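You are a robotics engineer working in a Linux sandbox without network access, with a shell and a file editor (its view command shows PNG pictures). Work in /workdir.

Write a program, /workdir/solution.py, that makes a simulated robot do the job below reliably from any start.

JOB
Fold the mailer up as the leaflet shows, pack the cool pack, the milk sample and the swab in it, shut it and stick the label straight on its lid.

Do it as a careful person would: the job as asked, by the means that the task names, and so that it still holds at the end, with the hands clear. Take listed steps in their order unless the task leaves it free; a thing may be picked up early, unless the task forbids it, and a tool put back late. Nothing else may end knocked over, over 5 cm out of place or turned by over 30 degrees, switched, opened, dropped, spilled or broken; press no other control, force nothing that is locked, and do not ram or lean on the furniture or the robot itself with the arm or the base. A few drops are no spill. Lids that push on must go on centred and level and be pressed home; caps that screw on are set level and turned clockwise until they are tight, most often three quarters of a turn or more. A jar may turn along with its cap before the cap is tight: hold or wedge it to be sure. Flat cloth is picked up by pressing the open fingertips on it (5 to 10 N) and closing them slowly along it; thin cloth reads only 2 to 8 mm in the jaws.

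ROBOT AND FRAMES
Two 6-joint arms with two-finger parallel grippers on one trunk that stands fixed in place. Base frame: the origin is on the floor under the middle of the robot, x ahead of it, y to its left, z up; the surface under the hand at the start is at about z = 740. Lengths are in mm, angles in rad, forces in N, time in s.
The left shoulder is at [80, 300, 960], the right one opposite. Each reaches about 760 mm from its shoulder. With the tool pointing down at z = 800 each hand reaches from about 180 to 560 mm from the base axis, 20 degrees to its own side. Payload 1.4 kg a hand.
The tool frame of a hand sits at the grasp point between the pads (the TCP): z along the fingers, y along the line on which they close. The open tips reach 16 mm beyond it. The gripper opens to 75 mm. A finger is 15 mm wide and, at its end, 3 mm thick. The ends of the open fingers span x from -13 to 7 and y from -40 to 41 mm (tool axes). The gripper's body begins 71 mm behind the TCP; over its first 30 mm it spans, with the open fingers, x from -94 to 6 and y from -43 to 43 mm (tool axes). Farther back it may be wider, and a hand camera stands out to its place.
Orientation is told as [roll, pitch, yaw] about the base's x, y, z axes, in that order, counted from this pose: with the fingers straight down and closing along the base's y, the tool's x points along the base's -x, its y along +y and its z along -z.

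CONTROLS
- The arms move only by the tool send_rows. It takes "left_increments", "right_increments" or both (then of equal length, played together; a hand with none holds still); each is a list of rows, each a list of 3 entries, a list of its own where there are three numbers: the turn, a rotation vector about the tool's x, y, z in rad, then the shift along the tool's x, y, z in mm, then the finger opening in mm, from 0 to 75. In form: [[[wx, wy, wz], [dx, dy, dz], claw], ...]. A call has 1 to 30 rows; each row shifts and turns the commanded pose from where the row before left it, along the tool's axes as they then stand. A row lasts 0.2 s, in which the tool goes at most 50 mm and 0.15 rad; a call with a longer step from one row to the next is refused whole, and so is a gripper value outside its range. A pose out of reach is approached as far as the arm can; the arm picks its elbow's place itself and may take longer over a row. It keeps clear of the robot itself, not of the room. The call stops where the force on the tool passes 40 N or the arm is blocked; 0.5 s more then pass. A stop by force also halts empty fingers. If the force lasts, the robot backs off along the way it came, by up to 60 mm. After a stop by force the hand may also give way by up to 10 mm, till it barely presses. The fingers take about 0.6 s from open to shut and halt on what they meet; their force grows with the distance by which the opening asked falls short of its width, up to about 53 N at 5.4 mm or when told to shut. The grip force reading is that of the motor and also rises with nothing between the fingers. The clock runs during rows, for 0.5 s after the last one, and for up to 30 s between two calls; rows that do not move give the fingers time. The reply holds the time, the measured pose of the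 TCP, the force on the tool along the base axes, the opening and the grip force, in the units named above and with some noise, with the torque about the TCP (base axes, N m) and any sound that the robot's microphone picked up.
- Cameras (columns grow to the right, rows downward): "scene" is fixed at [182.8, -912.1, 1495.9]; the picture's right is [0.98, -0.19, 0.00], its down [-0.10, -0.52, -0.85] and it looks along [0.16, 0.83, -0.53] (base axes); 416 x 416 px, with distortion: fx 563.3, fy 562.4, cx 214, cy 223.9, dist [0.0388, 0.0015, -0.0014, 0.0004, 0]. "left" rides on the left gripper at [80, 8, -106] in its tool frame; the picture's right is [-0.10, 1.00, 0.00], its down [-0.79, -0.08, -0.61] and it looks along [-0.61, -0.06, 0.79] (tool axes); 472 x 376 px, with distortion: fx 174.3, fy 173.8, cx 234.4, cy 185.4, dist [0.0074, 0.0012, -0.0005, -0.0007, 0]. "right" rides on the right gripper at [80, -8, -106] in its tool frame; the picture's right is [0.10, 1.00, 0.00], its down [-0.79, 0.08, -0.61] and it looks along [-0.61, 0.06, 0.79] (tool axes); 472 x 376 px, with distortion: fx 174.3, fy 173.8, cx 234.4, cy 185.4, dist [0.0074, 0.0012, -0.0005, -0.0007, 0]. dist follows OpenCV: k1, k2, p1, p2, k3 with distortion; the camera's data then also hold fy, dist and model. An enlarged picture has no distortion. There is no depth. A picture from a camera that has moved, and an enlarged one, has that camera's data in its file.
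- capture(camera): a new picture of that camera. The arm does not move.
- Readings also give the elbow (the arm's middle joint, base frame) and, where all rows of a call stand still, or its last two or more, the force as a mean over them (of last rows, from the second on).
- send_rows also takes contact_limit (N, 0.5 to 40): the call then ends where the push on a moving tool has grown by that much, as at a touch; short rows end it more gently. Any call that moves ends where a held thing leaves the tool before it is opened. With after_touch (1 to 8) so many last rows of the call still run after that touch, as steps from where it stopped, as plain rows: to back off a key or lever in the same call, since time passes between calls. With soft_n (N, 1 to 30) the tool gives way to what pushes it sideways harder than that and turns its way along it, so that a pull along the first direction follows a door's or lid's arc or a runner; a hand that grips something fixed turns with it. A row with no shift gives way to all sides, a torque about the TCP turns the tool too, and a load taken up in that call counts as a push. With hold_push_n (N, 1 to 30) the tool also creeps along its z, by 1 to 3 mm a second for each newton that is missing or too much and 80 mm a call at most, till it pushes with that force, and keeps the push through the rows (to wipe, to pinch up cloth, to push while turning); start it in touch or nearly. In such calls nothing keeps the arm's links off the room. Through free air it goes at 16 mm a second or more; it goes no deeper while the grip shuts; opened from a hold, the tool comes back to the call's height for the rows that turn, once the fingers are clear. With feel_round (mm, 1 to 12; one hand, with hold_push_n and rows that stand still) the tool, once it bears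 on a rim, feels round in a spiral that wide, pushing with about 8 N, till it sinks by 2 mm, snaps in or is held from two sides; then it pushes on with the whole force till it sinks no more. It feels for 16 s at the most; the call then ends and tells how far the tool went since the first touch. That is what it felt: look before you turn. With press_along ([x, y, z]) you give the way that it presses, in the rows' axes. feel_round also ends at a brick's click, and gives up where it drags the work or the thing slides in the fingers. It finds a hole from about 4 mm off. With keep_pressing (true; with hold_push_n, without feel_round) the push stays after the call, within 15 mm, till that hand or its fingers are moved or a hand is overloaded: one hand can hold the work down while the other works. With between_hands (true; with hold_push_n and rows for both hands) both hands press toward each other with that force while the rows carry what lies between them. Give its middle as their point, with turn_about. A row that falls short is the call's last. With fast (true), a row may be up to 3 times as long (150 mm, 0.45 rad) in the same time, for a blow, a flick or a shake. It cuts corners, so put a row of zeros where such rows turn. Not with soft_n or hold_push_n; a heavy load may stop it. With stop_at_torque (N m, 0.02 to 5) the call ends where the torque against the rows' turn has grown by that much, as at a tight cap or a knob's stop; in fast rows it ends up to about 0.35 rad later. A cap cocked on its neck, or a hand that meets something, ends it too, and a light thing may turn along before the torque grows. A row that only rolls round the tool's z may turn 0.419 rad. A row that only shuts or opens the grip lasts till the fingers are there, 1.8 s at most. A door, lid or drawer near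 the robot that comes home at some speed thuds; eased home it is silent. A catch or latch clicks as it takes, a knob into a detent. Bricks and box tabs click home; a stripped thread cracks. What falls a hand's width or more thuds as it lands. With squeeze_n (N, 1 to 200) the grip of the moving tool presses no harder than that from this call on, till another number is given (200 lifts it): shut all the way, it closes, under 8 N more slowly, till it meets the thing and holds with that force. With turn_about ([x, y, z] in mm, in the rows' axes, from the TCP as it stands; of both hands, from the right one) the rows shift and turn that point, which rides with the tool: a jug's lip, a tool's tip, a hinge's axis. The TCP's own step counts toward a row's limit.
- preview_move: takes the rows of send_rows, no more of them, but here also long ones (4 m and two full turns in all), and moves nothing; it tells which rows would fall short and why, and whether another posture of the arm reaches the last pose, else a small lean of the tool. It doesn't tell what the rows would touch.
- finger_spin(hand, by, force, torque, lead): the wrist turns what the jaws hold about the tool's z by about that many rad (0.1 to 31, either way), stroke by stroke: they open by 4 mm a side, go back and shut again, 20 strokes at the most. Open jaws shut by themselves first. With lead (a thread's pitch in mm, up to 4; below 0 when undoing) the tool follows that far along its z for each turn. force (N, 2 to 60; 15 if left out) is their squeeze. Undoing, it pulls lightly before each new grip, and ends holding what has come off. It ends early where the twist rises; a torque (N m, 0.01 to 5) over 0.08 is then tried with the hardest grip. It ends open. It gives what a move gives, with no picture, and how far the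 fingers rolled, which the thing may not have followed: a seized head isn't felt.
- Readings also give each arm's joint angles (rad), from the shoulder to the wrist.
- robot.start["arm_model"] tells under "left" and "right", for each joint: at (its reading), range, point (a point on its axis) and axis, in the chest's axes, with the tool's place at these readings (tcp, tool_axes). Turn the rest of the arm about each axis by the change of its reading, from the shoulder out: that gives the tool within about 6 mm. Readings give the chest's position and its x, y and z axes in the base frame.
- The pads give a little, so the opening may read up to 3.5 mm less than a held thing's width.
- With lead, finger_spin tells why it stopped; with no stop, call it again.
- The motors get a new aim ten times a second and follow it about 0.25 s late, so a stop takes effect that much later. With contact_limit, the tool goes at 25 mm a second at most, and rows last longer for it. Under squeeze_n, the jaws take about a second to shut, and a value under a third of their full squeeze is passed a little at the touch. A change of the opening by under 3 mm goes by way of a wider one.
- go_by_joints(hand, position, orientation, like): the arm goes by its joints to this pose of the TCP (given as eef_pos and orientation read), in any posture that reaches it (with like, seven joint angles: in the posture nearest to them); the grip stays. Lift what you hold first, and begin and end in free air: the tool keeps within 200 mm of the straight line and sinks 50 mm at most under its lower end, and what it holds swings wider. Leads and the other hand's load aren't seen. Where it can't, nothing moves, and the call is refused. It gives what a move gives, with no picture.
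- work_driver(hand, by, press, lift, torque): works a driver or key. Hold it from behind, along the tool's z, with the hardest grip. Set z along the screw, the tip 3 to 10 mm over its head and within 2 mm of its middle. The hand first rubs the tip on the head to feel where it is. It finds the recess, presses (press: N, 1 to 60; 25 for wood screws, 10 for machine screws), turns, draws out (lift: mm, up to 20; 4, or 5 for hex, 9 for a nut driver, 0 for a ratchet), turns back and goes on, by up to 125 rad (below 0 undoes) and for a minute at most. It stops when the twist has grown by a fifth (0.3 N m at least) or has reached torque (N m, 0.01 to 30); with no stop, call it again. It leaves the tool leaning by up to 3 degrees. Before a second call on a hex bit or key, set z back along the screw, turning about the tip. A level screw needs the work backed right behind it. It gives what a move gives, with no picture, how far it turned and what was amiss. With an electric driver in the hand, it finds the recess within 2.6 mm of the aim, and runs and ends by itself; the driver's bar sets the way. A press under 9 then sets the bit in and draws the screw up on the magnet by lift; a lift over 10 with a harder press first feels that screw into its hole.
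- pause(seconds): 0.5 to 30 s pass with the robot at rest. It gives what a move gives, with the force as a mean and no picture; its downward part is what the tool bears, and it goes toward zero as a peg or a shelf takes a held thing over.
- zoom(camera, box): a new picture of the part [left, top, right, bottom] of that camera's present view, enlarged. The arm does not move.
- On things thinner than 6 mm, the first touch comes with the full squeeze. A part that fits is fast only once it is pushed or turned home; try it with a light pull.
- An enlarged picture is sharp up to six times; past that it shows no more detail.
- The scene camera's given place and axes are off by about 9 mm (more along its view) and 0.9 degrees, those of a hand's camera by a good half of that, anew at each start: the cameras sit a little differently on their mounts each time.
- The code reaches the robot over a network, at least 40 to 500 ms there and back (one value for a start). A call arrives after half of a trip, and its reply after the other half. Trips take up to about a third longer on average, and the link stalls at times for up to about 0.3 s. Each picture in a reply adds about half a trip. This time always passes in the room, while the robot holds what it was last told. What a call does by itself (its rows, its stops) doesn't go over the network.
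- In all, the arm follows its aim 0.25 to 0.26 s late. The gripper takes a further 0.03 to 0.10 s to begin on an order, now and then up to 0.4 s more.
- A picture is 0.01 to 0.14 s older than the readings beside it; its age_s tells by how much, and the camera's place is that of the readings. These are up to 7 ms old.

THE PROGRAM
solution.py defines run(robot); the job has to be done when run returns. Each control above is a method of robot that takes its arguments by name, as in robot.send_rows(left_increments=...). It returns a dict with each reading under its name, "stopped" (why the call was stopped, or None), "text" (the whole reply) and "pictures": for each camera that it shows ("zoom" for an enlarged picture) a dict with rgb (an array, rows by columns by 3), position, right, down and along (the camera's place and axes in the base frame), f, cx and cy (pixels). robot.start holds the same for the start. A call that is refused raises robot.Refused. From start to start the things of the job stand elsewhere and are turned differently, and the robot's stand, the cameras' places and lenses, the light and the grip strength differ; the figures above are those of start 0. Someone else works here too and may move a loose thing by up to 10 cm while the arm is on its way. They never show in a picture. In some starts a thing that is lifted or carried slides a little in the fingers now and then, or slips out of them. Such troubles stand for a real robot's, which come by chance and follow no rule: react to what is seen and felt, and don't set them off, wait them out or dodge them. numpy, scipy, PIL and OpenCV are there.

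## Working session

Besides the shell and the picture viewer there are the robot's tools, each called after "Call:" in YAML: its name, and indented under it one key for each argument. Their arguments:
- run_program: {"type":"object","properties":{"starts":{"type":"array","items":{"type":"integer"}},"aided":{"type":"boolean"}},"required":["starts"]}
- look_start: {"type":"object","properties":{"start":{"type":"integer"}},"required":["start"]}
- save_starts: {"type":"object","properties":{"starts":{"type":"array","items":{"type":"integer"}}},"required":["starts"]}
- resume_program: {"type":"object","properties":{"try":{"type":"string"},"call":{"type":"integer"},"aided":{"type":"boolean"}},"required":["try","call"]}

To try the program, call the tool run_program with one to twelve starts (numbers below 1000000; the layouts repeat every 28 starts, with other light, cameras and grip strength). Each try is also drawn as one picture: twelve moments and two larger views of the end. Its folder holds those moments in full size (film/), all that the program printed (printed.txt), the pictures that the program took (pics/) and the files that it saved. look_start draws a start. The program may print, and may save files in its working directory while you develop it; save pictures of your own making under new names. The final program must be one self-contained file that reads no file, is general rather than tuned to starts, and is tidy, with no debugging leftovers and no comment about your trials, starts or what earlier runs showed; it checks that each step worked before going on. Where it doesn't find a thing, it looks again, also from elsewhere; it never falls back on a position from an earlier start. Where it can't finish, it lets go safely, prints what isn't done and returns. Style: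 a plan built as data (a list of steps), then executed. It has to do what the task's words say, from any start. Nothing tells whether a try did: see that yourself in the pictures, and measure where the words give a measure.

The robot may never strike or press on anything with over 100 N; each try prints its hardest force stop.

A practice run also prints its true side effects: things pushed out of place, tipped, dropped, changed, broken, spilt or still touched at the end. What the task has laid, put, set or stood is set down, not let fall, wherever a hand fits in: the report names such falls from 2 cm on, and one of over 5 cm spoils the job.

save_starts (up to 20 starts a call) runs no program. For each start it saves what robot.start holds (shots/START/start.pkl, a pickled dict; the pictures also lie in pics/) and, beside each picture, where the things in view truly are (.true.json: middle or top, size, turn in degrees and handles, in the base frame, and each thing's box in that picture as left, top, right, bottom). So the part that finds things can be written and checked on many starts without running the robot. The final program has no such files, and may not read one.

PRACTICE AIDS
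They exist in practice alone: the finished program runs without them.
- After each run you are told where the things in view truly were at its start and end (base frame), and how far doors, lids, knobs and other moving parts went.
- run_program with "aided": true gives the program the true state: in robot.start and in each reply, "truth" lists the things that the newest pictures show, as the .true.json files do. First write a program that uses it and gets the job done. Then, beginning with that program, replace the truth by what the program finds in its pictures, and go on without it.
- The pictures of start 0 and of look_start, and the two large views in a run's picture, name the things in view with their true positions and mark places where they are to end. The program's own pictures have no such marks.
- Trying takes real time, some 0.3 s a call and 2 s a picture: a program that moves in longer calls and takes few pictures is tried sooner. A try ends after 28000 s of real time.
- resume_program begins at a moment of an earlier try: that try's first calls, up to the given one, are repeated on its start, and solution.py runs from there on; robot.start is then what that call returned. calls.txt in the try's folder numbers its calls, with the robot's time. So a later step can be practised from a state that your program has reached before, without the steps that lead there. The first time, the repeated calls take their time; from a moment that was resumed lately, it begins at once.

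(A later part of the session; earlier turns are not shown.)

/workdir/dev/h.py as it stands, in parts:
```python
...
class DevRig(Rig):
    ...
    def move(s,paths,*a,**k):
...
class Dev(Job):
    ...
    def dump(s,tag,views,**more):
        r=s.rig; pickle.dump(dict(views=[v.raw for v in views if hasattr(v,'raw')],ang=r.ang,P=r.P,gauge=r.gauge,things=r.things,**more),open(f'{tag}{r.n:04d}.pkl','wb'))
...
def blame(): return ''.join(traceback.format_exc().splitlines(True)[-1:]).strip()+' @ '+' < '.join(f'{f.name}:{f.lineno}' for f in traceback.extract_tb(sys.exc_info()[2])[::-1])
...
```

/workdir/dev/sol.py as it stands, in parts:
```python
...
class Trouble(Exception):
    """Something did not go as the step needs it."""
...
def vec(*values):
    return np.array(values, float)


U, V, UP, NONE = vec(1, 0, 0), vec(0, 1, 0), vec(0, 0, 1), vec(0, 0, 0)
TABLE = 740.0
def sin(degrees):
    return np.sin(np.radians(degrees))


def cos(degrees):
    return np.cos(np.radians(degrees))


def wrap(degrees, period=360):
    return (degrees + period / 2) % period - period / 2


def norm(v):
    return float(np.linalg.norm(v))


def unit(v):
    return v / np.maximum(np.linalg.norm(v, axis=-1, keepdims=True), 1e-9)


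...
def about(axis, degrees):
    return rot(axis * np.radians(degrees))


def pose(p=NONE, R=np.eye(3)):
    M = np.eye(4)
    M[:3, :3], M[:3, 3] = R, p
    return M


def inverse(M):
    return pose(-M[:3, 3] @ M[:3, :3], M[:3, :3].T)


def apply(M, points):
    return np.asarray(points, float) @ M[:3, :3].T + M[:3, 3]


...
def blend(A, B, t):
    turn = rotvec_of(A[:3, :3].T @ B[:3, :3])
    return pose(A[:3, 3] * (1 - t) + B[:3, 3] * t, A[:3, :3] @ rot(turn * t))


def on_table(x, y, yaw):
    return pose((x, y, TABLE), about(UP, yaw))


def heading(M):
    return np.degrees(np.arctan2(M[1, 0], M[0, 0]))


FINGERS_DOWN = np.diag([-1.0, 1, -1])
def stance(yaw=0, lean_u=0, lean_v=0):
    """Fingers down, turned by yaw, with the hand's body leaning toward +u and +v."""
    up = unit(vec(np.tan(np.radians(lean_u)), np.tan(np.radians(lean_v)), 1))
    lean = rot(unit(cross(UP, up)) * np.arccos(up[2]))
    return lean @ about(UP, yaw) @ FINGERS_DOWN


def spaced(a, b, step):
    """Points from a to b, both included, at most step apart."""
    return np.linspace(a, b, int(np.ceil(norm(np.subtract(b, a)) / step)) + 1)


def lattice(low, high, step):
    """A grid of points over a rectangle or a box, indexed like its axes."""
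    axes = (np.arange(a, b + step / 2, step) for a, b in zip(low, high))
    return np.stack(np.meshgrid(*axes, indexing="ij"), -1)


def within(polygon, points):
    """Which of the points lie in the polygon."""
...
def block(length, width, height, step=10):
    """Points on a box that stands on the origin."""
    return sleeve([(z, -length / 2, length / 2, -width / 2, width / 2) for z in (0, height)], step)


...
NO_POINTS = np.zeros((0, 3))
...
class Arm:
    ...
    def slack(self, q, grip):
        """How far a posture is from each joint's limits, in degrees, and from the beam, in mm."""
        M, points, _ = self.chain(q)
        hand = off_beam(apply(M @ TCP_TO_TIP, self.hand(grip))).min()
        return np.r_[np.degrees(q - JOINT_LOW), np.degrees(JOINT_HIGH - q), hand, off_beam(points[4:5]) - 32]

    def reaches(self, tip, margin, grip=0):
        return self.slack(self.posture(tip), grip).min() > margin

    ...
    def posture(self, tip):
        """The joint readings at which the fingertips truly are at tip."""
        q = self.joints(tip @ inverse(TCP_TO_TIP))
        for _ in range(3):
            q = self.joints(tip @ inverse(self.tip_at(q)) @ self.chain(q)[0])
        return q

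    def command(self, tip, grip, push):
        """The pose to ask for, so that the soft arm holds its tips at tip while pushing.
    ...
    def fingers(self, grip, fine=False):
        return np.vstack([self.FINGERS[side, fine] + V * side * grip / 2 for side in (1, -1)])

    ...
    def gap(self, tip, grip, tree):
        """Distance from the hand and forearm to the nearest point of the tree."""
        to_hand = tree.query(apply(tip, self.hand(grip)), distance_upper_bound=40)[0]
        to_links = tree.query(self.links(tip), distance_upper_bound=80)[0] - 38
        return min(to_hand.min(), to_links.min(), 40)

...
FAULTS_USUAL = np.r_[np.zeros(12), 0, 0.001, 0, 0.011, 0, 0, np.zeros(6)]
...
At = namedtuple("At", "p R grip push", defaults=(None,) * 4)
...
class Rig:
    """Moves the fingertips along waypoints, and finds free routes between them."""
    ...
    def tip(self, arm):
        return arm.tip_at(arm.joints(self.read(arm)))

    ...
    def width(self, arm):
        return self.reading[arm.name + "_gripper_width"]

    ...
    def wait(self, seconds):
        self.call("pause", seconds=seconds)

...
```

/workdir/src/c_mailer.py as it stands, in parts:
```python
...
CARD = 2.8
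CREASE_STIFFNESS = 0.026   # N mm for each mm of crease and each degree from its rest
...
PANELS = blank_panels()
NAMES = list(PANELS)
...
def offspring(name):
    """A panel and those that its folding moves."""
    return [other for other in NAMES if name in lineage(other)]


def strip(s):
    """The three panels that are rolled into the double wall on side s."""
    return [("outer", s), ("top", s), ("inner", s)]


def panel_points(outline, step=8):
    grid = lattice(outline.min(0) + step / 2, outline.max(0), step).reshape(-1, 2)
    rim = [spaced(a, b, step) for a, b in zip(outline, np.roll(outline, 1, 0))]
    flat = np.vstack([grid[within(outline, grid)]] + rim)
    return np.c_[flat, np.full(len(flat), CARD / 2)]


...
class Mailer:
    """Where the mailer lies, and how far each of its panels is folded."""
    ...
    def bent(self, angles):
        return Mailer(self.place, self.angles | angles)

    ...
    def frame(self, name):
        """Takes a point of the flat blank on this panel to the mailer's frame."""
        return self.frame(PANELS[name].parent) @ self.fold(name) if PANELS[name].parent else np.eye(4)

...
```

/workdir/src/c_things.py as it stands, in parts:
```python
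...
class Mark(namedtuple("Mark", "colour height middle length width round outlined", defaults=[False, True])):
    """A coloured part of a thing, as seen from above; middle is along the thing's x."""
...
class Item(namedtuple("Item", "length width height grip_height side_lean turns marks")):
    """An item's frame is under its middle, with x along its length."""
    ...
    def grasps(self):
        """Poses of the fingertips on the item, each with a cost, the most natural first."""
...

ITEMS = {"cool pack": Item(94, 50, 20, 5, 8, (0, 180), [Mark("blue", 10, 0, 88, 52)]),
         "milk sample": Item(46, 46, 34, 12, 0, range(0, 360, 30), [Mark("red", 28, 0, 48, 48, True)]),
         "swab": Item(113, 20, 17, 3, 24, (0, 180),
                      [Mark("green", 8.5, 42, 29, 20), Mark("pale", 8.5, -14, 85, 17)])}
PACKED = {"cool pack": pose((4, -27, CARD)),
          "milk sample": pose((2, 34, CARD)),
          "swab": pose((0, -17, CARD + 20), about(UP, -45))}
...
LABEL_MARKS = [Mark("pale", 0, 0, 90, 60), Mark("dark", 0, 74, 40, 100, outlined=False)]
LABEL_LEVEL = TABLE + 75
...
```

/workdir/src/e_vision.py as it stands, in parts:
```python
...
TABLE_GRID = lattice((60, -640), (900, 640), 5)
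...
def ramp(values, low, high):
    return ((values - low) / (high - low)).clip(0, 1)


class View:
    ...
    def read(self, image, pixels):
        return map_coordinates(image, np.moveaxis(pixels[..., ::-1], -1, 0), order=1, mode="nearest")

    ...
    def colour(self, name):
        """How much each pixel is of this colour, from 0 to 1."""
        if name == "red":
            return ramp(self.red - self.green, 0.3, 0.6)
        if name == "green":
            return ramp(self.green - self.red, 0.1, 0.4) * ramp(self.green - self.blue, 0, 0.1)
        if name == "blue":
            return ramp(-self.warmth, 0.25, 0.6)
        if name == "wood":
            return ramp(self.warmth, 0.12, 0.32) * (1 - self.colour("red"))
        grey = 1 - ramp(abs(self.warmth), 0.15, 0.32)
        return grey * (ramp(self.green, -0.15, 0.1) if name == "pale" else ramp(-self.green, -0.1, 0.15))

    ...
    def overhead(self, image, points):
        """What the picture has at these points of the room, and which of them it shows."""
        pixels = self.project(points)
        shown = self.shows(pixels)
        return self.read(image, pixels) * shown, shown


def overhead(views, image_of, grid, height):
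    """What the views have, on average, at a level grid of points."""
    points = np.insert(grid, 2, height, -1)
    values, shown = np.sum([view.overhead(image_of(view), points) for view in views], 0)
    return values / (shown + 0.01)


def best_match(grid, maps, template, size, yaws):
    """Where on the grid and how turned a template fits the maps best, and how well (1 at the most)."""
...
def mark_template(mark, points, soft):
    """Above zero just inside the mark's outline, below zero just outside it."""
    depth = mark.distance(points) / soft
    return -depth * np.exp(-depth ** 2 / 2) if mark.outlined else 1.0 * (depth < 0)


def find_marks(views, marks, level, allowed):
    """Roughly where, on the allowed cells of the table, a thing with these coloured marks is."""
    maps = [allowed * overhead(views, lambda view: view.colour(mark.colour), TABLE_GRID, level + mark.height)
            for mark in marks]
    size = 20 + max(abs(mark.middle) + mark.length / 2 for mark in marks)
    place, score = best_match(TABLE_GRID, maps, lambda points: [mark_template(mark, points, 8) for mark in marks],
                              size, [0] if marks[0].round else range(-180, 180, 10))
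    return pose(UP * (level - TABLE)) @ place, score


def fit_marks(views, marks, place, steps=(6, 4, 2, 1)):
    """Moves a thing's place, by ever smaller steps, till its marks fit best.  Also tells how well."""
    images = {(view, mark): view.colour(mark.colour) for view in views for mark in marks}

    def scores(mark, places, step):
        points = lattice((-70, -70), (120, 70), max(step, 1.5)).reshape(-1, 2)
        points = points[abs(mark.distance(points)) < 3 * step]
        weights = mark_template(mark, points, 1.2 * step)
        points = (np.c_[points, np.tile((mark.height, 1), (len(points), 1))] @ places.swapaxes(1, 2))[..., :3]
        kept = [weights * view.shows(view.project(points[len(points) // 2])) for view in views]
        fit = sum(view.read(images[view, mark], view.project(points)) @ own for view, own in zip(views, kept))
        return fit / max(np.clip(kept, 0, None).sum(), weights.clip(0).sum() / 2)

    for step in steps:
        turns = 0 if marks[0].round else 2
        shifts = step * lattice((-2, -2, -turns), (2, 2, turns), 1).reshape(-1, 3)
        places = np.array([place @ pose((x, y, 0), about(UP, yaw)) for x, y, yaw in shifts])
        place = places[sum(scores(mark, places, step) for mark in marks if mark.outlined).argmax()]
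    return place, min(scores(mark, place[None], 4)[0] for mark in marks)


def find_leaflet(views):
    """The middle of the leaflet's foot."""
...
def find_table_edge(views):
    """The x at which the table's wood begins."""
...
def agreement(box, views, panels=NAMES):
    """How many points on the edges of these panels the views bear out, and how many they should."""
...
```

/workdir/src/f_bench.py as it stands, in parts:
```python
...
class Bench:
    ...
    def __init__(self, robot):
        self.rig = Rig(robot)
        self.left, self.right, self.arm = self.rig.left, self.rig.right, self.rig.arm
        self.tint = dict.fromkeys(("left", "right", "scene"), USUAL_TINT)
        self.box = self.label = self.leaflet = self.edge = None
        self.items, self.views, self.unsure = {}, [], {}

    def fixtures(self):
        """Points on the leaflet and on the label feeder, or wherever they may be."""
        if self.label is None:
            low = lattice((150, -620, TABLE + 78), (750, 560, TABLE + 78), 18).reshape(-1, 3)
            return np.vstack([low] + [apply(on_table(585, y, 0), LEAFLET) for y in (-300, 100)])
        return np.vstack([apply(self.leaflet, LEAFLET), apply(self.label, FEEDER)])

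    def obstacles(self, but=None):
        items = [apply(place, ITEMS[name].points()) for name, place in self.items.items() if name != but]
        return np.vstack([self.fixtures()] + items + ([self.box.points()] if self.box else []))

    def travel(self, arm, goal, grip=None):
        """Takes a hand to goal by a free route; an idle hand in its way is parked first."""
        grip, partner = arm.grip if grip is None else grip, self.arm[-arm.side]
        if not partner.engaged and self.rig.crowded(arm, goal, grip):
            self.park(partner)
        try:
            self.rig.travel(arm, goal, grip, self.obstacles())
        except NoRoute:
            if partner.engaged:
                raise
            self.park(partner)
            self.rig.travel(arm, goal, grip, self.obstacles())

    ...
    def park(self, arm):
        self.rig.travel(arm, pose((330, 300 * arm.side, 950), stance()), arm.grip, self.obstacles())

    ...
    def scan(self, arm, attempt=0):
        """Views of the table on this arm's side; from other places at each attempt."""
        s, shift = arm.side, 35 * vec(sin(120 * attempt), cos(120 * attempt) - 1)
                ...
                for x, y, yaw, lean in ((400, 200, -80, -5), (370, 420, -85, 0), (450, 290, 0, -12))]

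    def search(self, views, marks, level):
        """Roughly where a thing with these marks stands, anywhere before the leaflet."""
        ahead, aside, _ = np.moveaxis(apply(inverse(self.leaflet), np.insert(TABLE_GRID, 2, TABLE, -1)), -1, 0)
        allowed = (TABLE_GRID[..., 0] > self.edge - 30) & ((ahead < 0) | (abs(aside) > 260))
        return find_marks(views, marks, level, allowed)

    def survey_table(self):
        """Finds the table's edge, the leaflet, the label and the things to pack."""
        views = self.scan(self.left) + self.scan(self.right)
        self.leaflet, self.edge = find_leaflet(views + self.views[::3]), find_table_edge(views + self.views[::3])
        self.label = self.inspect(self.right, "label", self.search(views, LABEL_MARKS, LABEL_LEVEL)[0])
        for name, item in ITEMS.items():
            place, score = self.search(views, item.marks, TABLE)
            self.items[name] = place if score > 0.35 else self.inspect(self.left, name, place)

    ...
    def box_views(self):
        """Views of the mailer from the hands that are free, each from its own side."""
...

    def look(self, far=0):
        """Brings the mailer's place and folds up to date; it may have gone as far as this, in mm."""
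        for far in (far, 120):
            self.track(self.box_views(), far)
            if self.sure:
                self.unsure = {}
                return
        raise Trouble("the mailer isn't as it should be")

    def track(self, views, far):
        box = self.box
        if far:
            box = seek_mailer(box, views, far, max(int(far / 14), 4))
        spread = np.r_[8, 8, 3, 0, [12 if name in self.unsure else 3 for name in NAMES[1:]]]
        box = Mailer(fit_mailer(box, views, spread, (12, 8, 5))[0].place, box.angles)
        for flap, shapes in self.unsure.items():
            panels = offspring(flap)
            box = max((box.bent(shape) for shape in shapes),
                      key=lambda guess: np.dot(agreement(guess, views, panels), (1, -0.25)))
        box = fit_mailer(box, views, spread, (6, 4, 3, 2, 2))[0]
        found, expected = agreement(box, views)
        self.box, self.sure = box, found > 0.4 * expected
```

View /workdir/tmp/m1.png

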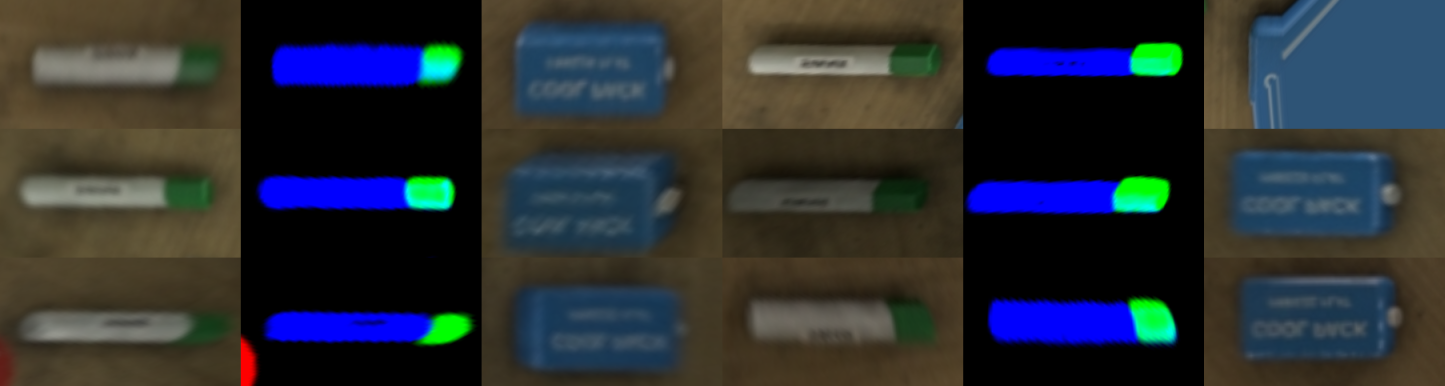

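```bash
cd /workdir && python - <<'E'
s=open('src/e_vision.py').read()
a=s.index('def find_marks'); b=s.index('def fit_marks')
s=s[:a]+'''def find_marks(view, marks, level, allowed):
    """Roughly where, on the allowed cells of the table, a thing with these coloured marks is."""
    maps = [allowed * overhead([view], lambda view: view.colour(mark.colour), TABLE_GRID, level + mark.height)
            for mark in marks]
    size = 20 + max(abs(mark.middle) + mark.length / 2 for mark in marks)
    place, score = best_match(TABLE_GRID, maps, lambda points: [mark_template(mark, points, 8) for mark in marks],
                              size, [0] if marks[0].round else range(-180, 180, 10))
    return pose(UP * (level - TABLE)) @ place, score


'''+s[b:]
s=s.replace('''        grey = 1 - ramp(abs(self.warmth), 0.15, 0.32)
''','''        grey = (1 - ramp(abs(self.warmth), 0.15, 0.32)) * (1 - self.colour("green"))
''').replace("ramp(self.green - self.blue, 0, 0.1)","ramp(self.green - self.blue, 0.03, 0.13)")
open('src/e_vision.py','w').write(s)
s=open('src/c_things.py').read()
s=s.replace('Item(94, 50, 20, 5, 8, (0, 180), [Mark("blue", 10, 0, 88, 52)])','Item(96, 50, 20, 5, 8, (0, 180), [Mark("blue", 10, 0, 90, 53)])')
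s=s.replace('[Mark("green", 8.5, 42, 29, 20), Mark("pale", 8.5, -14, 85, 17)]','[Mark("green", 8.5, 44, 28, 20), Mark("pale", 8.5, -14, 88, 18)]')
open('src/c_things.py','w').write(s)
s=open('src/f_bench.py').read()
s=s.replace("        return find_marks(views, marks, level, allowed)","        return max((find_marks(view, marks, level, allowed) for view in views), key=lambda found: found[1])")
s=s.replace('''        views = self.scan(self.left) + self.scan(self.right)
        self.leaflet, self.edge = find_leaflet(views + self.views[::3]), find_table_edge(views + self.views[::3])
        self.label = self.inspect(self.right, "label", self.search(views, LABEL_MARKS, LABEL_LEVEL)[0])
        for name, item in ITEMS.items():
            place, score = self.search(views, item.marks, TABLE)
''','''        left, right = self.scan(self.left), self.scan(self.right)
        views = left + right + self.views[::3]
        self.leaflet, self.edge = find_leaflet(views), find_table_edge(views)
        self.label = self.inspect(self.right, "label", self.search(right, LABEL_MARKS, LABEL_LEVEL)[0])
        for name, item in ITEMS.items():
            place, score = self.search(left, item.marks, TABLE)
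''')
open('src/f_bench.py','w').write(s)
E
cat > src/g_hands.py <<'E'
# ---------------------------------------------------------------- handling

def poses(*entries):
    """Poses that a step needs: (side, fingertips' place, stance, opening), in the mailer's frame."""
    return [(side, pose(p, R), grip) for side, p, R, grip in entries]


WORK_PLACES = sorted(lattice((280, -40, -15), (460, 120, 45), 5)[::2, ::3].reshape(-1, 3).tolist(),
                     key=lambda p: abs(p[0] - 372) / 6 + abs(p[1] - 15) / 10 + abs(p[2]))
SPARE_PLACES = lattice((280, 200), (540, 460), 20).reshape(-1, 2)


class Hands(Bench):
    """Ways of pressing, lifting, folding, sliding and carrying; places are in the mailer's frame."""

    def where(self, arm):
        return inverse(self.box.place) @ self.rig.tip(arm)

    def aimed(self, arm):
        return inverse(self.box.place) @ arm.aim

    def go(self, arm, path, step=30):
        self.rig.move({arm: path}, self.box.place, step)

    def both(self, first, second, pairs, step):
        self.rig.move(dict(zip((first, second), zip(*pairs))), self.box.place, step)

    def reach(self, arm, p, R, grip=0):
        self.travel(arm, self.box.place @ pose(p, R), grip)
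        arm.engaged = True

    def press(self, arm, p, R, force):
        """Sets the shut fingertips on p and presses down."""
        self.reach(arm, p + 14 * UP, R)
        self.go(arm, [At(p), At(p - 2 * UP, push=-force * UP)], 6)

    def lift_off(self, arm, height=25):
        p = self.aimed(arm)[:3, 3]
        self.go(arm, [At(p + 2 * UP, push=NONE), At(p + height * UP)], 15)
        arm.engaged = False

    def pinch(self, arm, p, R, depth=35, grip=26):
        """Grips a panel from its edge."""
        self.reach(arm, p - depth * R[:, 2], R, grip)
        self.go(arm, [At(p), At(grip=0), At(), At(), At()], 10)
        if self.rig.width(arm) < 0.8:
            raise Trouble(f"the {arm.name} hand missed the card")

    def release(self, arm, grip=24, depth=40):
        """Opens the fingers and draws them back along themselves."""
        M = self.aimed(arm)
        self.go(arm, [At(grip=grip, push=NONE), At(), At(), At(M[:3, 3] - depth * M[:3, 2] + 10 * UP)], 12)
        arm.engaged = False

    def let_go(self):
        """Frees both hands from whatever they are at."""
        for arm in self.arm.values():
            if arm.engaged:
                arm.load, width = NO_POINTS, self.rig.width(arm)
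                with suppress(Trouble):
                    self.release(arm, min(width + 16, 75) if width > 0.8 else 0, 50)
                arm.engaged = False

    # ------------------------------------------------------------ folding

    def settle(self, arm, p, along):
        """Makes up for what the soft arm has fallen short of p along a direction."""
        for _ in range(2):
            short = (p - self.where(arm)[:3, 3]) @ along
            if short < 1:
                break
            self.go(arm, [At(self.aimed(arm)[:3, 3] + along * min(short, 8)), At()], 6)

    def prise(self, arm, holder, out, hinge, reach, R, top, thrust):
        """Lifts an edge off the table: a finger thrusts against it and rises with it.

        A lift that slips still leaves the edge a little higher, for a deeper bite at the next.
        """
        weight, edge = holder.push @ self.box.place[:3, :3], hinge + out * (reach + 2.5)

        def at(z):
            force = np.interp(z / reach, [0.3, 0.75], [thrust, thrust / 2.2])
            p = hinge + out * (np.sqrt(reach ** 2 - z ** 2) + 2.5 - 0.45 * force) + UP * z
            down = max(force * (z / reach - 0.2), 0) if z else 4.5
            return At(p, push=-out * force - UP * down), At(push=weight + 0.8 * force * out)

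        self.reach(arm, edge + 6 * out + 14 * UP, R)
        for _ in range(3):
            self.go(arm, [At(edge + 6 * out + UP), At(edge + 5 * out, push=-6 * UP),
                          At(edge, push=-2 * out - 4.5 * UP)], 5)
            self.both(arm, holder, [at(0)], 4)
            self.both(arm, holder, [at(z) for z in spaced(0, top, 3.5)[1:]] + [(At(), At())] * 4, 8)
            held = (self.where(arm)[:3, 3] - at(top)[0].p) @ out > -5
            self.both(arm, holder, [(At(at(top)[0].p + 8 * out, push=NONE), At(push=weight)),
                                    (At(edge + 8 * out + UP * top), At())], 8)
            if held:
                break
        self.lift_off(arm)
        self.lift_off(holder)

    def touching(self, arm, box, flap, spot, R, bite=0, grip=0):
        """Where the fingertips just bear on the outside of a flap; if open, the inner one does.

        A flap that still slopes outward is pushed by its edge, which clings to the
        finger: the tips then keep bite below it.
        """
        panel, F = PANELS[flap], box.frame(flap)
        aside = panel.out * (grip / 2 + 1.25 if grip else 0)
        points = arm.fingers(grip, fine=True) @ R.T + aside
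        if bite and F[:3, :3] @ panel.out @ panel.out > 0:
            shift = (points[abs(points[:, 2] - bite) < 1.2] @ -panel.out).max()
            return apply(F, vec(*spot, 0) + panel.out * bite) - UP * bite + panel.out * shift + aside
        p = apply(F, (*spot, 0))
        points = apply(inverse(F), p + points[points @ panel.out < grip / 2] if grip else p + points)
        return p - F[:3, 2] * points[within(panel.outline, points), 2].max() + aside

    def bearing(self, arm, flap, angle, spot, R, rest=None, bite=0):
        """The waypoint that holds a flap at this angle against its crease."""
        panel, box = PANELS[flap], self.box.bent({flap: angle})
        F = box.frame(flap)[:3, :3]
        sprung = 0 if rest is None else np.clip(angle - rest + 4, 0, 10 + 0.36 * angle)
        force = CREASE_STIFFNESS * panel.crease * sprung / ((vec(*spot, 0) - panel.hinge) @ panel.out)
        push = force * F @ (UP - panel.out * (np.interp(angle, [30, 70, 90], [2, 1, 0]) if bite else 0))
        return At(self.touching(arm, box, flap, spot, R, bite) + push * (0.4, 0.4, 0.1), R, 0, push)

    def crease(self, arm, flap, spot, stance_at, peak, bite=0, dwell=6, run_up=9):
        """Pushes a flap round to peak, holds it there and lets it spring back."""
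        rest = self.box.angles[flap]
        start, sprung = max(rest, 18) if bite else rest, max(0.6 * peak, min(rest, peak))

        def at(angle, loaded=True):
            return self.bearing(arm, flap, angle, spot, stance_at(angle), rest if loaded else None, bite)

        first = at(start, False)
        back = PANELS[flap].out if bite and rest < 90 else -self.box.frame(flap)[:3, 2]
        self.reach(arm, first.p + run_up * back + UP * max(14 - first.p[2], 0), first.R)
        self.expect(flap, sprung, -30, 130)
        self.go(arm, [At(first.p + 9 * back), first] + [at(a) for a in spaced(start, peak, 8)[1:]] + [At()], 8)
        self.settle(arm, at(peak).p, unit(at(peak).push))
        self.rig.wait(dwell)
        self.go(arm, [at(a, False) for a in spaced(peak, max(peak * 0.55 - 12, rest - 5), 12)], 12)

    # ------------------------------------------------------------ sliding the mailer

    def clear_of_fixtures(self, height=40):
        """A test of whether the mailer, as it is folded now, keeps off the leaflet and the feeder."""
        footprint, things = self.box.footprint(height), self.fixtures()
        things = cKDTree(things[things[:, 2] < TABLE + 15, :2])
        return lambda place, gap: things.query(apply(place, footprint)[:, :2], distance_upper_bound=gap)[0].min() > gap

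    def suiting(self, needs):
        """A test of whether the mailer can lie at a place while the hands take the poses needed."""
        clear, lying, things = self.clear_of_fixtures(), self.box.footprint(8), cKDTree(self.fixtures())

        def suits(place, margin):
            return (apply(place, lying)[:, 0].min() > self.edge + 5 * margin - 15 and clear(place, 8 + 2 * margin)
                    and all(self.arm[s].reaches(place @ tip, margin, grip)
                            and self.arm[s].gap(place @ tip, grip, things) > 10 + 2 * margin for s, tip, grip in needs))
        return suits

    def work_place(self, needs):
        """Where the mailer should lie for these poses: where it is, if that will do."""
        suits = self.suiting(needs)
        if suits(self.box.place, 1):
            return self.box.place
        for margin in (4, 2):
            for place in (on_table(*numbers) for numbers in WORK_PLACES):
                if suits(place, margin):
                    return place
        return self.box.place

    def slide_route(self, goal):
        """Places from here to goal, 20 degrees apart at most, that swerve round the fixtures."""
        clear, start = self.clear_of_fixtures(), self.box.place
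        swerves = sorted(lattice((-150, -150, 0), (150, 150, 0), 10).reshape(-1, 3), key=norm)
        short, routes = wrap(heading(goal) - heading(start)), []
        for turn in (short, short - 360 * np.sign(short)) if abs(short) > 120 else (short,):
            route, cost = [], abs(turn)
            for t in np.linspace(0, 1, 2 + int(max(abs(turn) / 20, norm((goal - start)[:3, 3]) / 80)))[1:-1]:
                place = on_table(*(start + (goal - start) * t)[:2, 3], heading(start) + turn * t)
                swerve = next((swerve for swerve in swerves if clear(pose(swerve) @ place, 16)), swerves[-1])
                route, cost = route + [pose(swerve) @ place], cost + norm(swerve)
            routes.append((cost, route + [goal]))
        return min(routes, key=lambda found: found[0])[1]

    def slide(self, route):
        """Slides the mailer through these places under two fingertips."""
        angles, yaw = self.box.angles, wrap(heading(blend(self.box.place, route[-1], 0.5)))
        spot = vec(0, 106, CARD) if angles["outer", 1] < 30 else vec(0, 86, 63) if angles["lid"] < 60 else vec(0, 66, 64)
        turn = about(UP, np.clip(yaw, -35, 35) - yaw)
        grips = {arm: pose(turn @ (spot * (1, s, 1)), turn @ stance(0, 0, 14 * s)) for s, arm in self.arm.items()}
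        for arm, grip in grips.items():
            self.press(arm, grip[:3, 3] + UP, grip[:3, :3], 5)
        paths = {arm: [] for arm in grips}
        for here, there in zip([self.box.place] + route, route):
            for arm, grip in grips.items():
                A, B = here @ grip, there @ grip
                paths[arm] += [At(A[:3, 3] - UP, push=3 * unit(B[:3, 3] - A[:3, 3]) - 5 * UP), At(B[:3, 3] - UP, B[:3, :3])]
        self.rig.move({arm: path + [At(push=-4 * UP)] for arm, path in paths.items()}, step=8)
        self.box.place = route[-1]
        for arm in grips:
            self.lift_off(arm)
        self.look(far=32)

    def make_ready(self, needs):
        """Brings the mailer to where the hands can take these poses, with nothing in their way."""
        for _ in range(10):
            goal = self.work_place(needs)
            route = [] if goal is self.box.place else self.slide_route(goal)
            self.clear_away([self.box.place] + route)
            if not route:
                return
            self.slide(route[:2] if abs(wrap(heading(goal) - heading(self.box.place))) > 45 else route)
        raise Trouble("the mailer won't slide to where it can be worked on")

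    # ------------------------------------------------------------ carrying

    def clear_away(self, places):
        """Sets aside the items that would be in the way of the mailer at any of these places."""
        footprint = self.box.footprint(70)
        swept = cKDTree(np.vstack([apply(place, footprint)[:, :2] for place in places]))
        for name, item in ITEMS.items():
            if name not in self.packed and swept.query(apply(self.items[name], item.points())[:, :2])[0].min() < 40:
                self.carry(name, lambda: self.spare_place(name, swept))

    def spare_place(self, name, swept):
        """The nearest free place for an item, well off the points swept."""
        others = [apply(place, ITEMS[other].points()) for other, place in self.items.items() if other != name]
        others, best = cKDTree(np.vstack(others + [self.fixtures()])[:, :2]), []
        for x, y in SPARE_PLACES:
            points = apply(on_table(x, y, 0), ITEMS[name].points()[::4])[:, :2]
            lack = vec(65, 45, 25) - (swept.query(points)[0].min(), others.query(points)[0].min(), points[:, 0].min() - self.edge)
            best.append((20 * lack.clip(0).sum() + 3 * max(y - 380, 0) + y + abs(x - 400) / 2, x, y))
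        return on_table(*min(best)[1:], 0)

    def grasp_for(self, name, goal):
        """The roomiest grip that both takes an item from where it lies and sets it down at goal."""
        item, arm, things = ITEMS[name], self.left, self.obstacles(name)
        tall = cKDTree(things[things[:, 2] > TABLE + 70])
        best, least = None, 60

        def tightness(tip, grip, rise, low):
            path = [pose(UP * height) @ tip for height in (0, rise / 2, rise)]
            if not all(arm.reaches(M, 4, grip) for M in path[::2]):
                return np.inf
            return sum(max(0, room - min(arm.gap(M, grip, near) for M in path))
                       for near, room in ((low, 10), (tall, 26)))

        around, inside = (cKDTree(things[things[:, 2] > place[2, 3] + 1]) for place in (self.items[name], goal))
        for grasp, cost in item.grasps():
            if cost >= least:
                break
            cost += tightness(self.items[name] @ grasp, item.width + 20, 60, around)
            for turn in item.turns if cost < least else ():
                put = goal @ pose(R=about(UP, turn))
                total = cost + tightness(put @ grasp, item.width + 8, 76, inside)
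                if total < least:
                    best, least = (grasp, put), total
        return best

    def approach(self, name, goal_of):
        """Brings the open hand over an item, and makes sure from there that it still lies so."""
        item, arm = ITEMS[name], self.left
        for _ in range(3):
            self.items[name] = self.inspect(arm, name, self.items[name])
            if not (found := self.grasp_for(name, goal_of())):
                raise Trouble(f"there is no way to grip the {name}")
            self.travel(arm, pose(60 * UP) @ self.items[name] @ found[0], item.width + 20)
            view = self.view(arm, apply(self.items[name], block(150, 110, 30, 60)))
            place, score = fit_marks([view], item.marks, self.items[name], (3, 2, 1))
            if score > 0.4 and norm((place - self.items[name])[:3, 3]) < 12:
                self.items[name] = blend(place, self.items[name], 0.3)
                return found
        raise Trouble(f"the {name} isn't where it was seen")

    def holds(self, name):
        return abs(self.rig.width(self.left) - ITEMS[name].width) < 7

    def carry(self, name, goal_of):
        """Picks an item up and sets it down at the goal; if it slips out, it is picked up anew."""
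        item, arm, rig = ITEMS[name], self.left, self.rig
        for _ in range(4):
            grasp, put = self.approach(name, goal_of)
            take, place = self.items[name] @ grasp, put @ grasp
            arm.engaged = True
            rig.move({arm: [At(take[:3, 3], take[:3, :3]), At(), At(grip=item.width), At(grip=0), At(), At(), At()]},
                     step=8, squeeze_n=25)
            rig.move({arm: [At(take[:3, 3] + 25 * UP)]}, step=12)
            if self.holds(name):
                arm.load = apply(inverse(grasp), item.points())
                over = pose((*place[:2, 3], TABLE + (78 if put[2, 3] > TABLE + 1 else 20) + grasp[2, 3]), place[:3, :3])
                self.travel(arm, over, 0, but=name)
            if delivered := self.holds(name):
                rig.move({arm: [At(place[:3, 3] + 8 * UP), At()]}, step=10)
                rig.move({arm: [At(place[:3, 3], push=-3 * UP), At()]}, step=3)
                self.items[name] = put
            arm.load, here = NO_POINTS, arm.aim[:3, 3]
            rig.move({arm: [At(grip=item.width + 8, push=NONE), At(), At()]}, squeeze_n=200)
            rig.move({arm: [At(here + 20 * UP), At(vec(*here[:2], max(here[2] + 20, TABLE + 85)))]}, step=12)
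            arm.engaged = False
            if delivered:
                return
        raise Trouble(f"the {name} keeps slipping")
E
cat > src/h_job.py <<'E'
# ---------------------------------------------------------------- the steps

class Job(Hands):
    """The steps of the job.  Each goes on from what is seen, and raises Trouble unless it has worked."""

    def check(self, flap, least):
        self.look()
        if self.box.angles[flap] < least:
            raise Trouble(f"the {title(flap)} stands at only {self.box.angles[flap]:.0f} degrees")

    def rise(self, flap, u, v):
        """How high over the table a point of a flap is."""
        return apply(self.box.frame(flap), (u, v, 0))[2]

    def check_raised(self, flap, u, v):
        self.look()
        if self.rise(flap, u, v) < 12:
            raise Trouble(f"the {title(flap)} still lies on the table")

    def lift_front(self):
        if self.rise("front", -120, 0) < 12:
            self.press(self.left, vec(35, -42, 2.5), stance(-50, 0, 20), 18)
            self.expect("front", 15, 0, 45)
            self.prise(self.right, self.left, -U, vec(-59, -45, 0), 61, stance(90, -2), 44, 14)
            self.check_raised("front", -120, 0)

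    def fold_front(self):
        def leaning(angle):
            return stance(90, np.interp(angle, [20, 50, 110, 140], [-3, -11, -11, -5]), -np.clip((angle - 70) / 2.5, 0, 25))

        self.press(self.left, vec(35, 38, 2.5), stance(-50, 0, 20), 18)
        self.go(self.left, [At(push=-18 * UP - 4 * U)])
        self.crease(self.right, "front", (-106, -55), leaning, 151, 14)
        for s in (1, -1):
            self.expect(("front ear", s), -28, -50, 10)
        self.lift_off(self.right, 45)
        self.lift_off(self.left)
        self.check("front", 72)

    def fold_front_ear(self, s):
        arm, holder, ear = self.arm[s], self.arm[-s], ("front ear", s)
        self.press(holder, vec(30, -70 * s, 2.5), stance(20 * s, 0, -25 * s), 10)
        self.crease(arm, ear, (-97, 128 * s), lambda a: stance(s * np.interp(a, [0, 140], [55, -45]), 0, 12 * s), 150)
        self.lift_off(arm, 50)
        self.lift_off(holder)
        self.expect("front", self.box.angles["front"], 50, 110)
        self.check(ear, 76)

    def right_front(self):
        """Stands the front wall upright, which folding its ears has bent back."""
        if self.box.angles["front"] < 85:
            self.press(self.left, vec(35, 38, 2.5), stance(-50, 0, 20), 12)
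            self.crease(self.right, "front", (-106, -55), lambda a: stance(90, -11, -10), 97, 0, 0.5)
            self.expect("front", 88, 60, 110)
            self.lift_off(self.right, 45)
            self.lift_off(self.left)
            self.check("front", 83)

    def lift_back_ear(self, s):
        arm, holder, ear = self.arm[s], self.arm[-s], ("back ear", s)
        if self.rise(ear, 85, 143.5 * s) < 12:
            self.press(holder, vec(80, -15 * s, 2.5), stance(0, -10, -12 * s), 15)
            self.expect(ear, 15, 0, 45)
            self.prise(arm, holder, V * s, vec(85, 87.6 * s, 0), 56, stance(0, 0, 3 * s), 40, 10)
            self.check_raised(ear, 85, 143.5 * s)

    def fold_back_ear(self, s):
        arm, holder, ear = self.arm[s], self.arm[-s], ("back ear", s)
        self.press(holder, vec(80, -15 * s, 2.5), stance(0, -10, -12 * s), 15)
        self.crease(arm, ear, (85, 130.5 * s), lambda a: stance(0, -5, s * np.clip(a / 4, 3, 25)), 150, 13)
        self.lift_off(arm, 45)
        self.lift_off(holder)
        self.check(ear, 76)

    def expect_strip(self, s, stage):
        """A side strip is about this far along its way from flat to rolled."""
        def shape(at):
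            return dict(zip(strip(s), (np.interp(at, range(len(STRIP_STAGES)), a) for a in zip(*STRIP_STAGES))))

        self.box.angles.update(shape(stage))
        self.unsure[strip(s)[0]] = [shape(at) for at in np.arange(0, len(STRIP_STAGES) - 0.9, 0.2)]
        self.unsure.update({name: [{}] for name in strip(s)[1:]})

    def lift_side(self, s):
        arm, holder, flap = self.arm[s], self.arm[-s], ("inner", s)
        if self.rise(flap, 0, 219.5 * s) < 12:
            self.press(holder, vec(0, -20 * s, 2.5), stance(0, 0, -10 * s), 15)
            self.expect_strip(s, 1)
            self.prise(arm, holder, V * s, vec(0, 149.5 * s, 0), 70, stance(0, 0, 3 * s), 55, 10)
            self.check_raised(flap, 0, 219.5 * s)

    def swing_back(self, s, start, end, lean):
        """Turns the back wall up by one of its ears, gripped firmly; the other hand hands it over."""
        arm, partner, ear = self.arm[s], self.arm[-s], ("back ear", s)

        def at(angle):
            F = self.box.bent({ear: 90, "back": angle}).frame(ear)
            return At(apply(F, (95, 124 * s, CARD / 2)), stance(0, lean + start - angle + 3 * s))

        self.pinch(arm, at(start).p, at(start).R, 32, 36)
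        if partner.engaged:
            self.shift_held(SIDE_POSES)
            self.release(partner)
        self.go(arm, [at(a) for a in spaced(start, end, 4)[1:]] + [At(push=-2 * UP)], 8)
        self.box.angles.update({ear: 90, "back": end})

    def shift_held(self, needs):
        """While both hands hold the mailer, takes it to where these poses can be reached."""
        goal = self.work_place(needs)
        if goal is not self.box.place:
            grips = {arm: self.aimed(arm) for arm in self.arm.values()}
            self.rig.move({arm: [At(M[:3, 3], M[:3, :3]), At()] for arm, M in grips.items()}, goal, 6)
            self.box.place = goal

    def raise_back(self):
        """Leaves the left hand holding the back wall up by its ear."""
        if self.box.angles["back"] < 25:
            self.swing_back(-1, self.box.angles["back"], 45, np.clip((350 - self.box.place[0, 3]) / 2, 0, 30))
        self.swing_back(1, self.box.angles["back"], 90, 0)
        hinge, M = vec(59, 87.6, 0), self.aimed(self.left)
        self.go(self.left, [At(hinge + about(UP, -15) @ (M[:3, 3] - hinge), about(UP, -15) @ M[:3, :3]),
                            At(push=-6 * UP), At()], 8)
        self.box.angles["back ear", 1] = 75
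        self.expect("back", 88, 30, 100)

    def stroke(self, s, keys):
        """Waypoints that push a side's strip through shapes, each with the finger's bite and lean."""
        def at(outer, top, inner, bite, grip, lean, across, down):
            box, R = self.box.bent(dict(zip(strip(s), (outer, top, inner)))), stance(0, lean)
            push = -s * V * across - UP * down
            p = self.touching(self.arm[s], box, ("inner", s), (-8, (219.5 - bite) * s), R, bite, grip)
            return At(p + push * (0.4, 0.4, 0.1), R, grip, push)

        return [at(*key) for a, b in zip(keys, keys[1:]) for key in np.linspace(a, b, 5)[:-1]] + [at(*keys[-1])]

    def stand_strip(self, s):
        arm, rest = self.arm[s], [self.box.angles[name] for name in strip(s)]
        bite = np.clip(self.rise(("inner", s), 0, 219.5 * s) - 2, 8, 19)
        path = self.stroke(s, [(*rest, bite, 0, -5, 1.5, 0), (6, 30, 22, bite, 0, -10, 2.5, 0),
                               (25, 36, 30, bite, 0, -18, 1.3, 0), (50, 45, 28, bite, 0, -26, 1, 0),
                               (80, 52, 22, bite, 0, -32, 1, 1)])
        self.reach(arm, path[0].p + 10 * s * V + 14 * UP, path[0].R)
        self.expect_strip(s, 3)
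        self.go(arm, [At(path[0].p + 10 * s * V)] + path, 8)
        self.rig.wait(2)
        self.go(arm, [At(at.p + 6 * UP, push=NONE) for at in path[:9:-2]] + [At(path[10].p + 25 * s * V + 6 * UP)], 12)

    def roll_strip(self, s):
        arm = self.arm[s]
        path = self.stroke(s, [(40, 28, 10, 33, 40, -26, 0, 0), (65, 42, 20, 33, 46, -30, 2, 0.5),
                               (88, 58, 30, 32, 54, -32, 3, 3), (90, 70, 50, 27, 53, -32, 1, 4),
                               (90, 78, 68, 21, 38, -32, -1, 5), (90, 86, 82, 14, 22, -32, 0, 6)])
        if not arm.engaged:
            self.reach(arm, path[0].p + 30 * s * V, path[0].R, 40)
        self.expect_strip(s, len(STRIP_STAGES) - 1)
        self.go(arm, [At(path[0].p + 10 * s * V, path[0].R, 40)] + path, 8)

    def lock_strip(self, s):
        """Pinches the foot of the double wall till its tabs are over their slots, and presses them home."""
        arm = self.arm[s]
        for grip, z in [(18, 14), (13, 12), (9, 11), (14, 9)]:
            self.go(arm, [At(vec(-8, s * (87.5 - max(grip - 14, 0) / 2), z), stance(0, -32, -5 * s), grip, -4 * UP),
                          At(), At()])
        self.go(arm, [At(vec(-8, 87 * s, 16), stance(0, -32), 22, NONE), At(vec(-8, 86 * s, 76))], 12)
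        self.go(arm, [At(grip=3), At(), At(vec(-8, 85.5 * s, 67))], 5)
        self.go(arm, [At(vec(-8, 85.5 * s, 62), push=-16 * UP), At(), At()], 5)
        self.lift_off(arm)

    def close_side(self, s):
        """Rolls a side wall over its ears, while the other hand holds the mailer."""
        holder = self.arm[-s]
        if self.box.angles["inner", s] < 75:
            if s < 0:
                self.raise_back()
                self.look()
            else:
                self.pinch(holder, vec(-60, -35, 38), stance(90, -2, -40))
                self.go(holder, [At(push=-4 * UP)])
            if self.box.angles["outer", s] < 20:
                self.stand_strip(s)
            self.roll_strip(s)
            self.lock_strip(s)
            self.release(holder)
            self.check(("inner", s), 75)

    def pack(self, name):
        self.carry(name, lambda: self.box.place @ PACKED[name])
        self.packed.add(name)
        self.look()

    def lid_stance(self, s):
        return stance(-90 * s, (90 - self.box.angles["back"] - self.box.angles["lid"]) * 1.4, 45 * s)

    def fold_wing(self, s):
        arm, holder = self.arm[s], self.arm[-s]
        self.pinch(holder, apply(self.box.frame("lid"), (218, -47 * s, CARD / 2)), self.lid_stance(-s), 70, 40)
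        self.crease(arm, ("wing", s), (190, 120 * s),
                    lambda a: stance(-90 * s, np.interp(a, [0, 160], [15, -20]), 45 * s), 142, run_up=24)
        self.release(arm, 0, 50)
        self.release(holder, 40, 80)
        self.expect("lid", self.box.angles["lid"], -25, 40)
        self.check(("wing", s), 72)

    def back_up(self):
        """Sets the right fingertips behind the back wall, so that the box can't slide away.

        Returns their waypoint for each force that they have to take.
        """
        R = stance(0, 22, -58)
        p = self.touching(self.right, self.box, "back", (103, -8), R)
        self.reach(self.right, p + 20 * U, R)
        self.go(self.right, [At(p)], 6)
        return lambda force: At(p - 0.4 * force * U, push=-force * U)

    def back_off(self):
        self.go(self.right, [At(self.aimed(self.right)[:3, 3] + 20 * U, push=NONE)], 8)
        self.right.engaged = False

    def fold_tuck(self):
        arm, rest, peak = self.left, self.box.angles["tuck"], 86
        grip = pose((260, 20, CARD / 2), self.box.frame("lid")[:3, :3].T @ self.lid_stance(1))
        backing = self.back_up()

        def at(angle, force):
            M = self.box.bent({"tuck": angle}).frame("tuck") @ grip
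            return At(M[:3, 3] + 0.4 * force * U, M[:3, :3], 0, force * U), backing(force)

        self.pinch(arm, *at(rest, 0)[0][:2], 65, 40)
        self.expect("tuck", 0.6 * peak, 0, 90)
        self.both(arm, self.right, [at(a, 0.4 + a / 90) for a in spaced(rest, peak, 6)] + [(At(), At())] * 25
                  + [at(a, 0) for a in spaced(peak, 0.6 * peak, 6)], 20)
        self.release(arm, 24, 65)
        self.back_off()
        self.expect("lid", self.box.angles["lid"], -25, 40)
        self.check("tuck", 38)

    def shut_lid(self):
        """Straddles the lid's front edge: one finger steers the tuck in, the other keeps the lid down."""
        arm, rest = self.left, self.box.angles["tuck"]
        rise = 180 - self.box.angles["back"] - self.box.angles["lid"]
        backing = self.back_up()

        def at(rise, tuck, free, force, down):
            box = self.box.bent({"lid": 180 - self.box.angles["back"] - rise, "tuck": tuck})
            near, far = apply(box.frame("tuck"), (273, -8, 0)), apply(box.frame("lid"), (203, -8, 0))
            lean = np.degrees(np.arctan2(near[2] - far[2], far[0] - near[0]))
            tilt = about(V, np.interp(free, [0, 1], [min(lean, -10), -10]))
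            grip = np.interp(free, [0, 1], [norm(far - near), 66])
            p = near + tilt[:, 0] * grip / 2 if lean > -10 else far - tilt[:, 0] * grip / 2
            return At(p + 0.4 * force * U, tilt @ about(U, -25) @ stance(-90), grip, force * U - down * UP), backing(force)

        keys = [(rise + 10, rest, 0, 0, 0), (rise - 10, rest + 5, 0, 0, 0.5), (68, rest + 10, 0, 0, 1),
                (52, 68, 0, 0.3, 1.5), (45, 80, 0, 1.5, 1), (41, 95, 0, 2.5, 1), (39, 108, 0, 3.5, 1),
                (30, 109, 0, 3.5, 1), (23, 106, 0, 2.5, 2), (20, 104, 1, 0, 2), (10, 100, 1, 0, 3),
                (0, 95, 1, 0, 5), (-3, 92, 1, 0, 9)]
        pairs = [at(*key) for a, b in zip(keys, keys[1:]) for key in np.linspace(a, b, 4)[:-1]] + [at(*keys[-1])]
        self.reach(arm, *pairs[0][0][:3])
        self.expect("lid", 180 - self.box.angles["back"], -10, 105)
        self.expect("tuck", 85, 40, 110)
        self.both(arm, self.right, pairs, 8)
        self.rig.wait(3)
        self.back_off()
        self.lift_off(arm, 50)
        self.check("lid", 172 - self.box.angles["back"])

    def label_stance(self):
        """The pinch on the label's free end, with the camera on the side that leaves the arm more room."""
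        def room(R):
            return min(self.right.slack(self.right.posture(self.label @ pose(p, R)), 36).min()
                       for p in (vec(-29, 0, 2) - 35 * R[:, 2], vec(15, 0, 90)))

        usual, other = (about(V, -40) @ stance(yaw) for yaw in (90, -90))
        return usual if room(usual) > min(room(other), 2) else other

    def stick_label(self):
        arm, rig, start, end = self.right, self.rig, vec(-29, 0, 2), vec(-26, -10, 63)
        self.label = self.inspect(arm, "label", self.label)
        R, slope = self.label_stance(), vec(1 - cos(55), 0, sin(55))
        self.make_ready(poses((-1, end + 17 * slope, R, 10), (-1, end + 77 * slope + 22 * UP, R, 0),
                              (-1, end + vec(-55, 0, 30), R, 10), (1, (-28, -10, 61), stance(-90, 0, 25), 0)))
        self.travel(arm, self.label @ pose(start - 35 * R[:, 2], R), 36)
        arm.engaged = True
        rig.move({arm: [At(start), At(), At(vec(-25, 0, 15), grip=14), At(grip=0), At(), At(), At()]}, self.label, 5)
        rig.move({arm: [At(vec(-32, 0, 0) + far * slope) for far in spaced(20, 110, 10)]}, self.label, 5)
        arm.load = lattice((0, -30, 0), (80, 30, 0), 10).reshape(-1, 3) @ about(V, 65).T @ R
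        path = [At(end + far * slope) for far in spaced(77, 17, 6)] + [At(push=-UP)]
        self.reach(arm, path[0].p + 22 * UP, R)
        self.go(arm, path, 5)
        arm.load = NO_POINTS
        self.press(self.left, vec(15, -10, 62), stance(-90, 12, 35), 8)
        p = self.aimed(arm)[:3, 3]
        self.go(arm, [At(grip=10), At(), At(), At(p - 12 * U - 3 * UP), At(p - 30 * U - 3 * UP), At(p - 60 * U + 20 * UP)], 4)
        arm.engaged = False
        self.lift_off(self.left)
        self.press(self.left, vec(-28, -10, 61), stance(-90, 0, 25), 8)
        self.lift_off(self.left)

    def stand_back(self):
        self.let_go()
        for arm in self.arm.values():
            with suppress(Trouble):
                self.park(arm)

    def perform(self, step):
        """Does a step, and after a mishap looks again and does it anew.  Tells whether it worked."""
        for attempt in range(TRIES):
            try:
                if attempt and self.leaflet is not None:
                    self.let_go()
                    self.look(far=32)
                if step.needs:
                    self.make_ready(step.needs)
                step.action(self, *step.arguments)
                return True
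            except Trouble as trouble:
                print(f"Trying to {step.words}: {trouble}.")
        return False
E
cat > src/i_plan.py <<'E'
# ---------------------------------------------------------------- the plan

Step = namedtuple("Step", "words action arguments needs", defaults=[(), ()])
TRIES = 4
SIDES = {1: "left", -1: "right"}

FRONT_POSES = []
FRONT_EAR_POSES = {1: [], -1: []}
BACK_EAR_POSES = {1: [], -1: []}
STRIP_POSES = {1: [], -1: []}
BACK_POSES = []
SIDE_POSES = []
LID_POSES = []

PLAN = [
    Step("measure the arms against the blank", Job.calibrate_arms),
    Step("find the things on the table", Job.survey_table),
    Step("lift the front wall off the table", Job.lift_front, (), FRONT_POSES),
    Step("fold the front wall up", Job.fold_front, (), FRONT_POSES),
    *[Step(f"fold the {SIDES[s]} front ear in", Job.fold_front_ear, (s,), FRONT_EAR_POSES[s]) for s in SIDES],
    Step("stand the front wall upright", Job.right_front, (), FRONT_POSES[1:]),
    *[Step(f"{verb} the {SIDES[s]} back ear", action, (s,), BACK_EAR_POSES[s])
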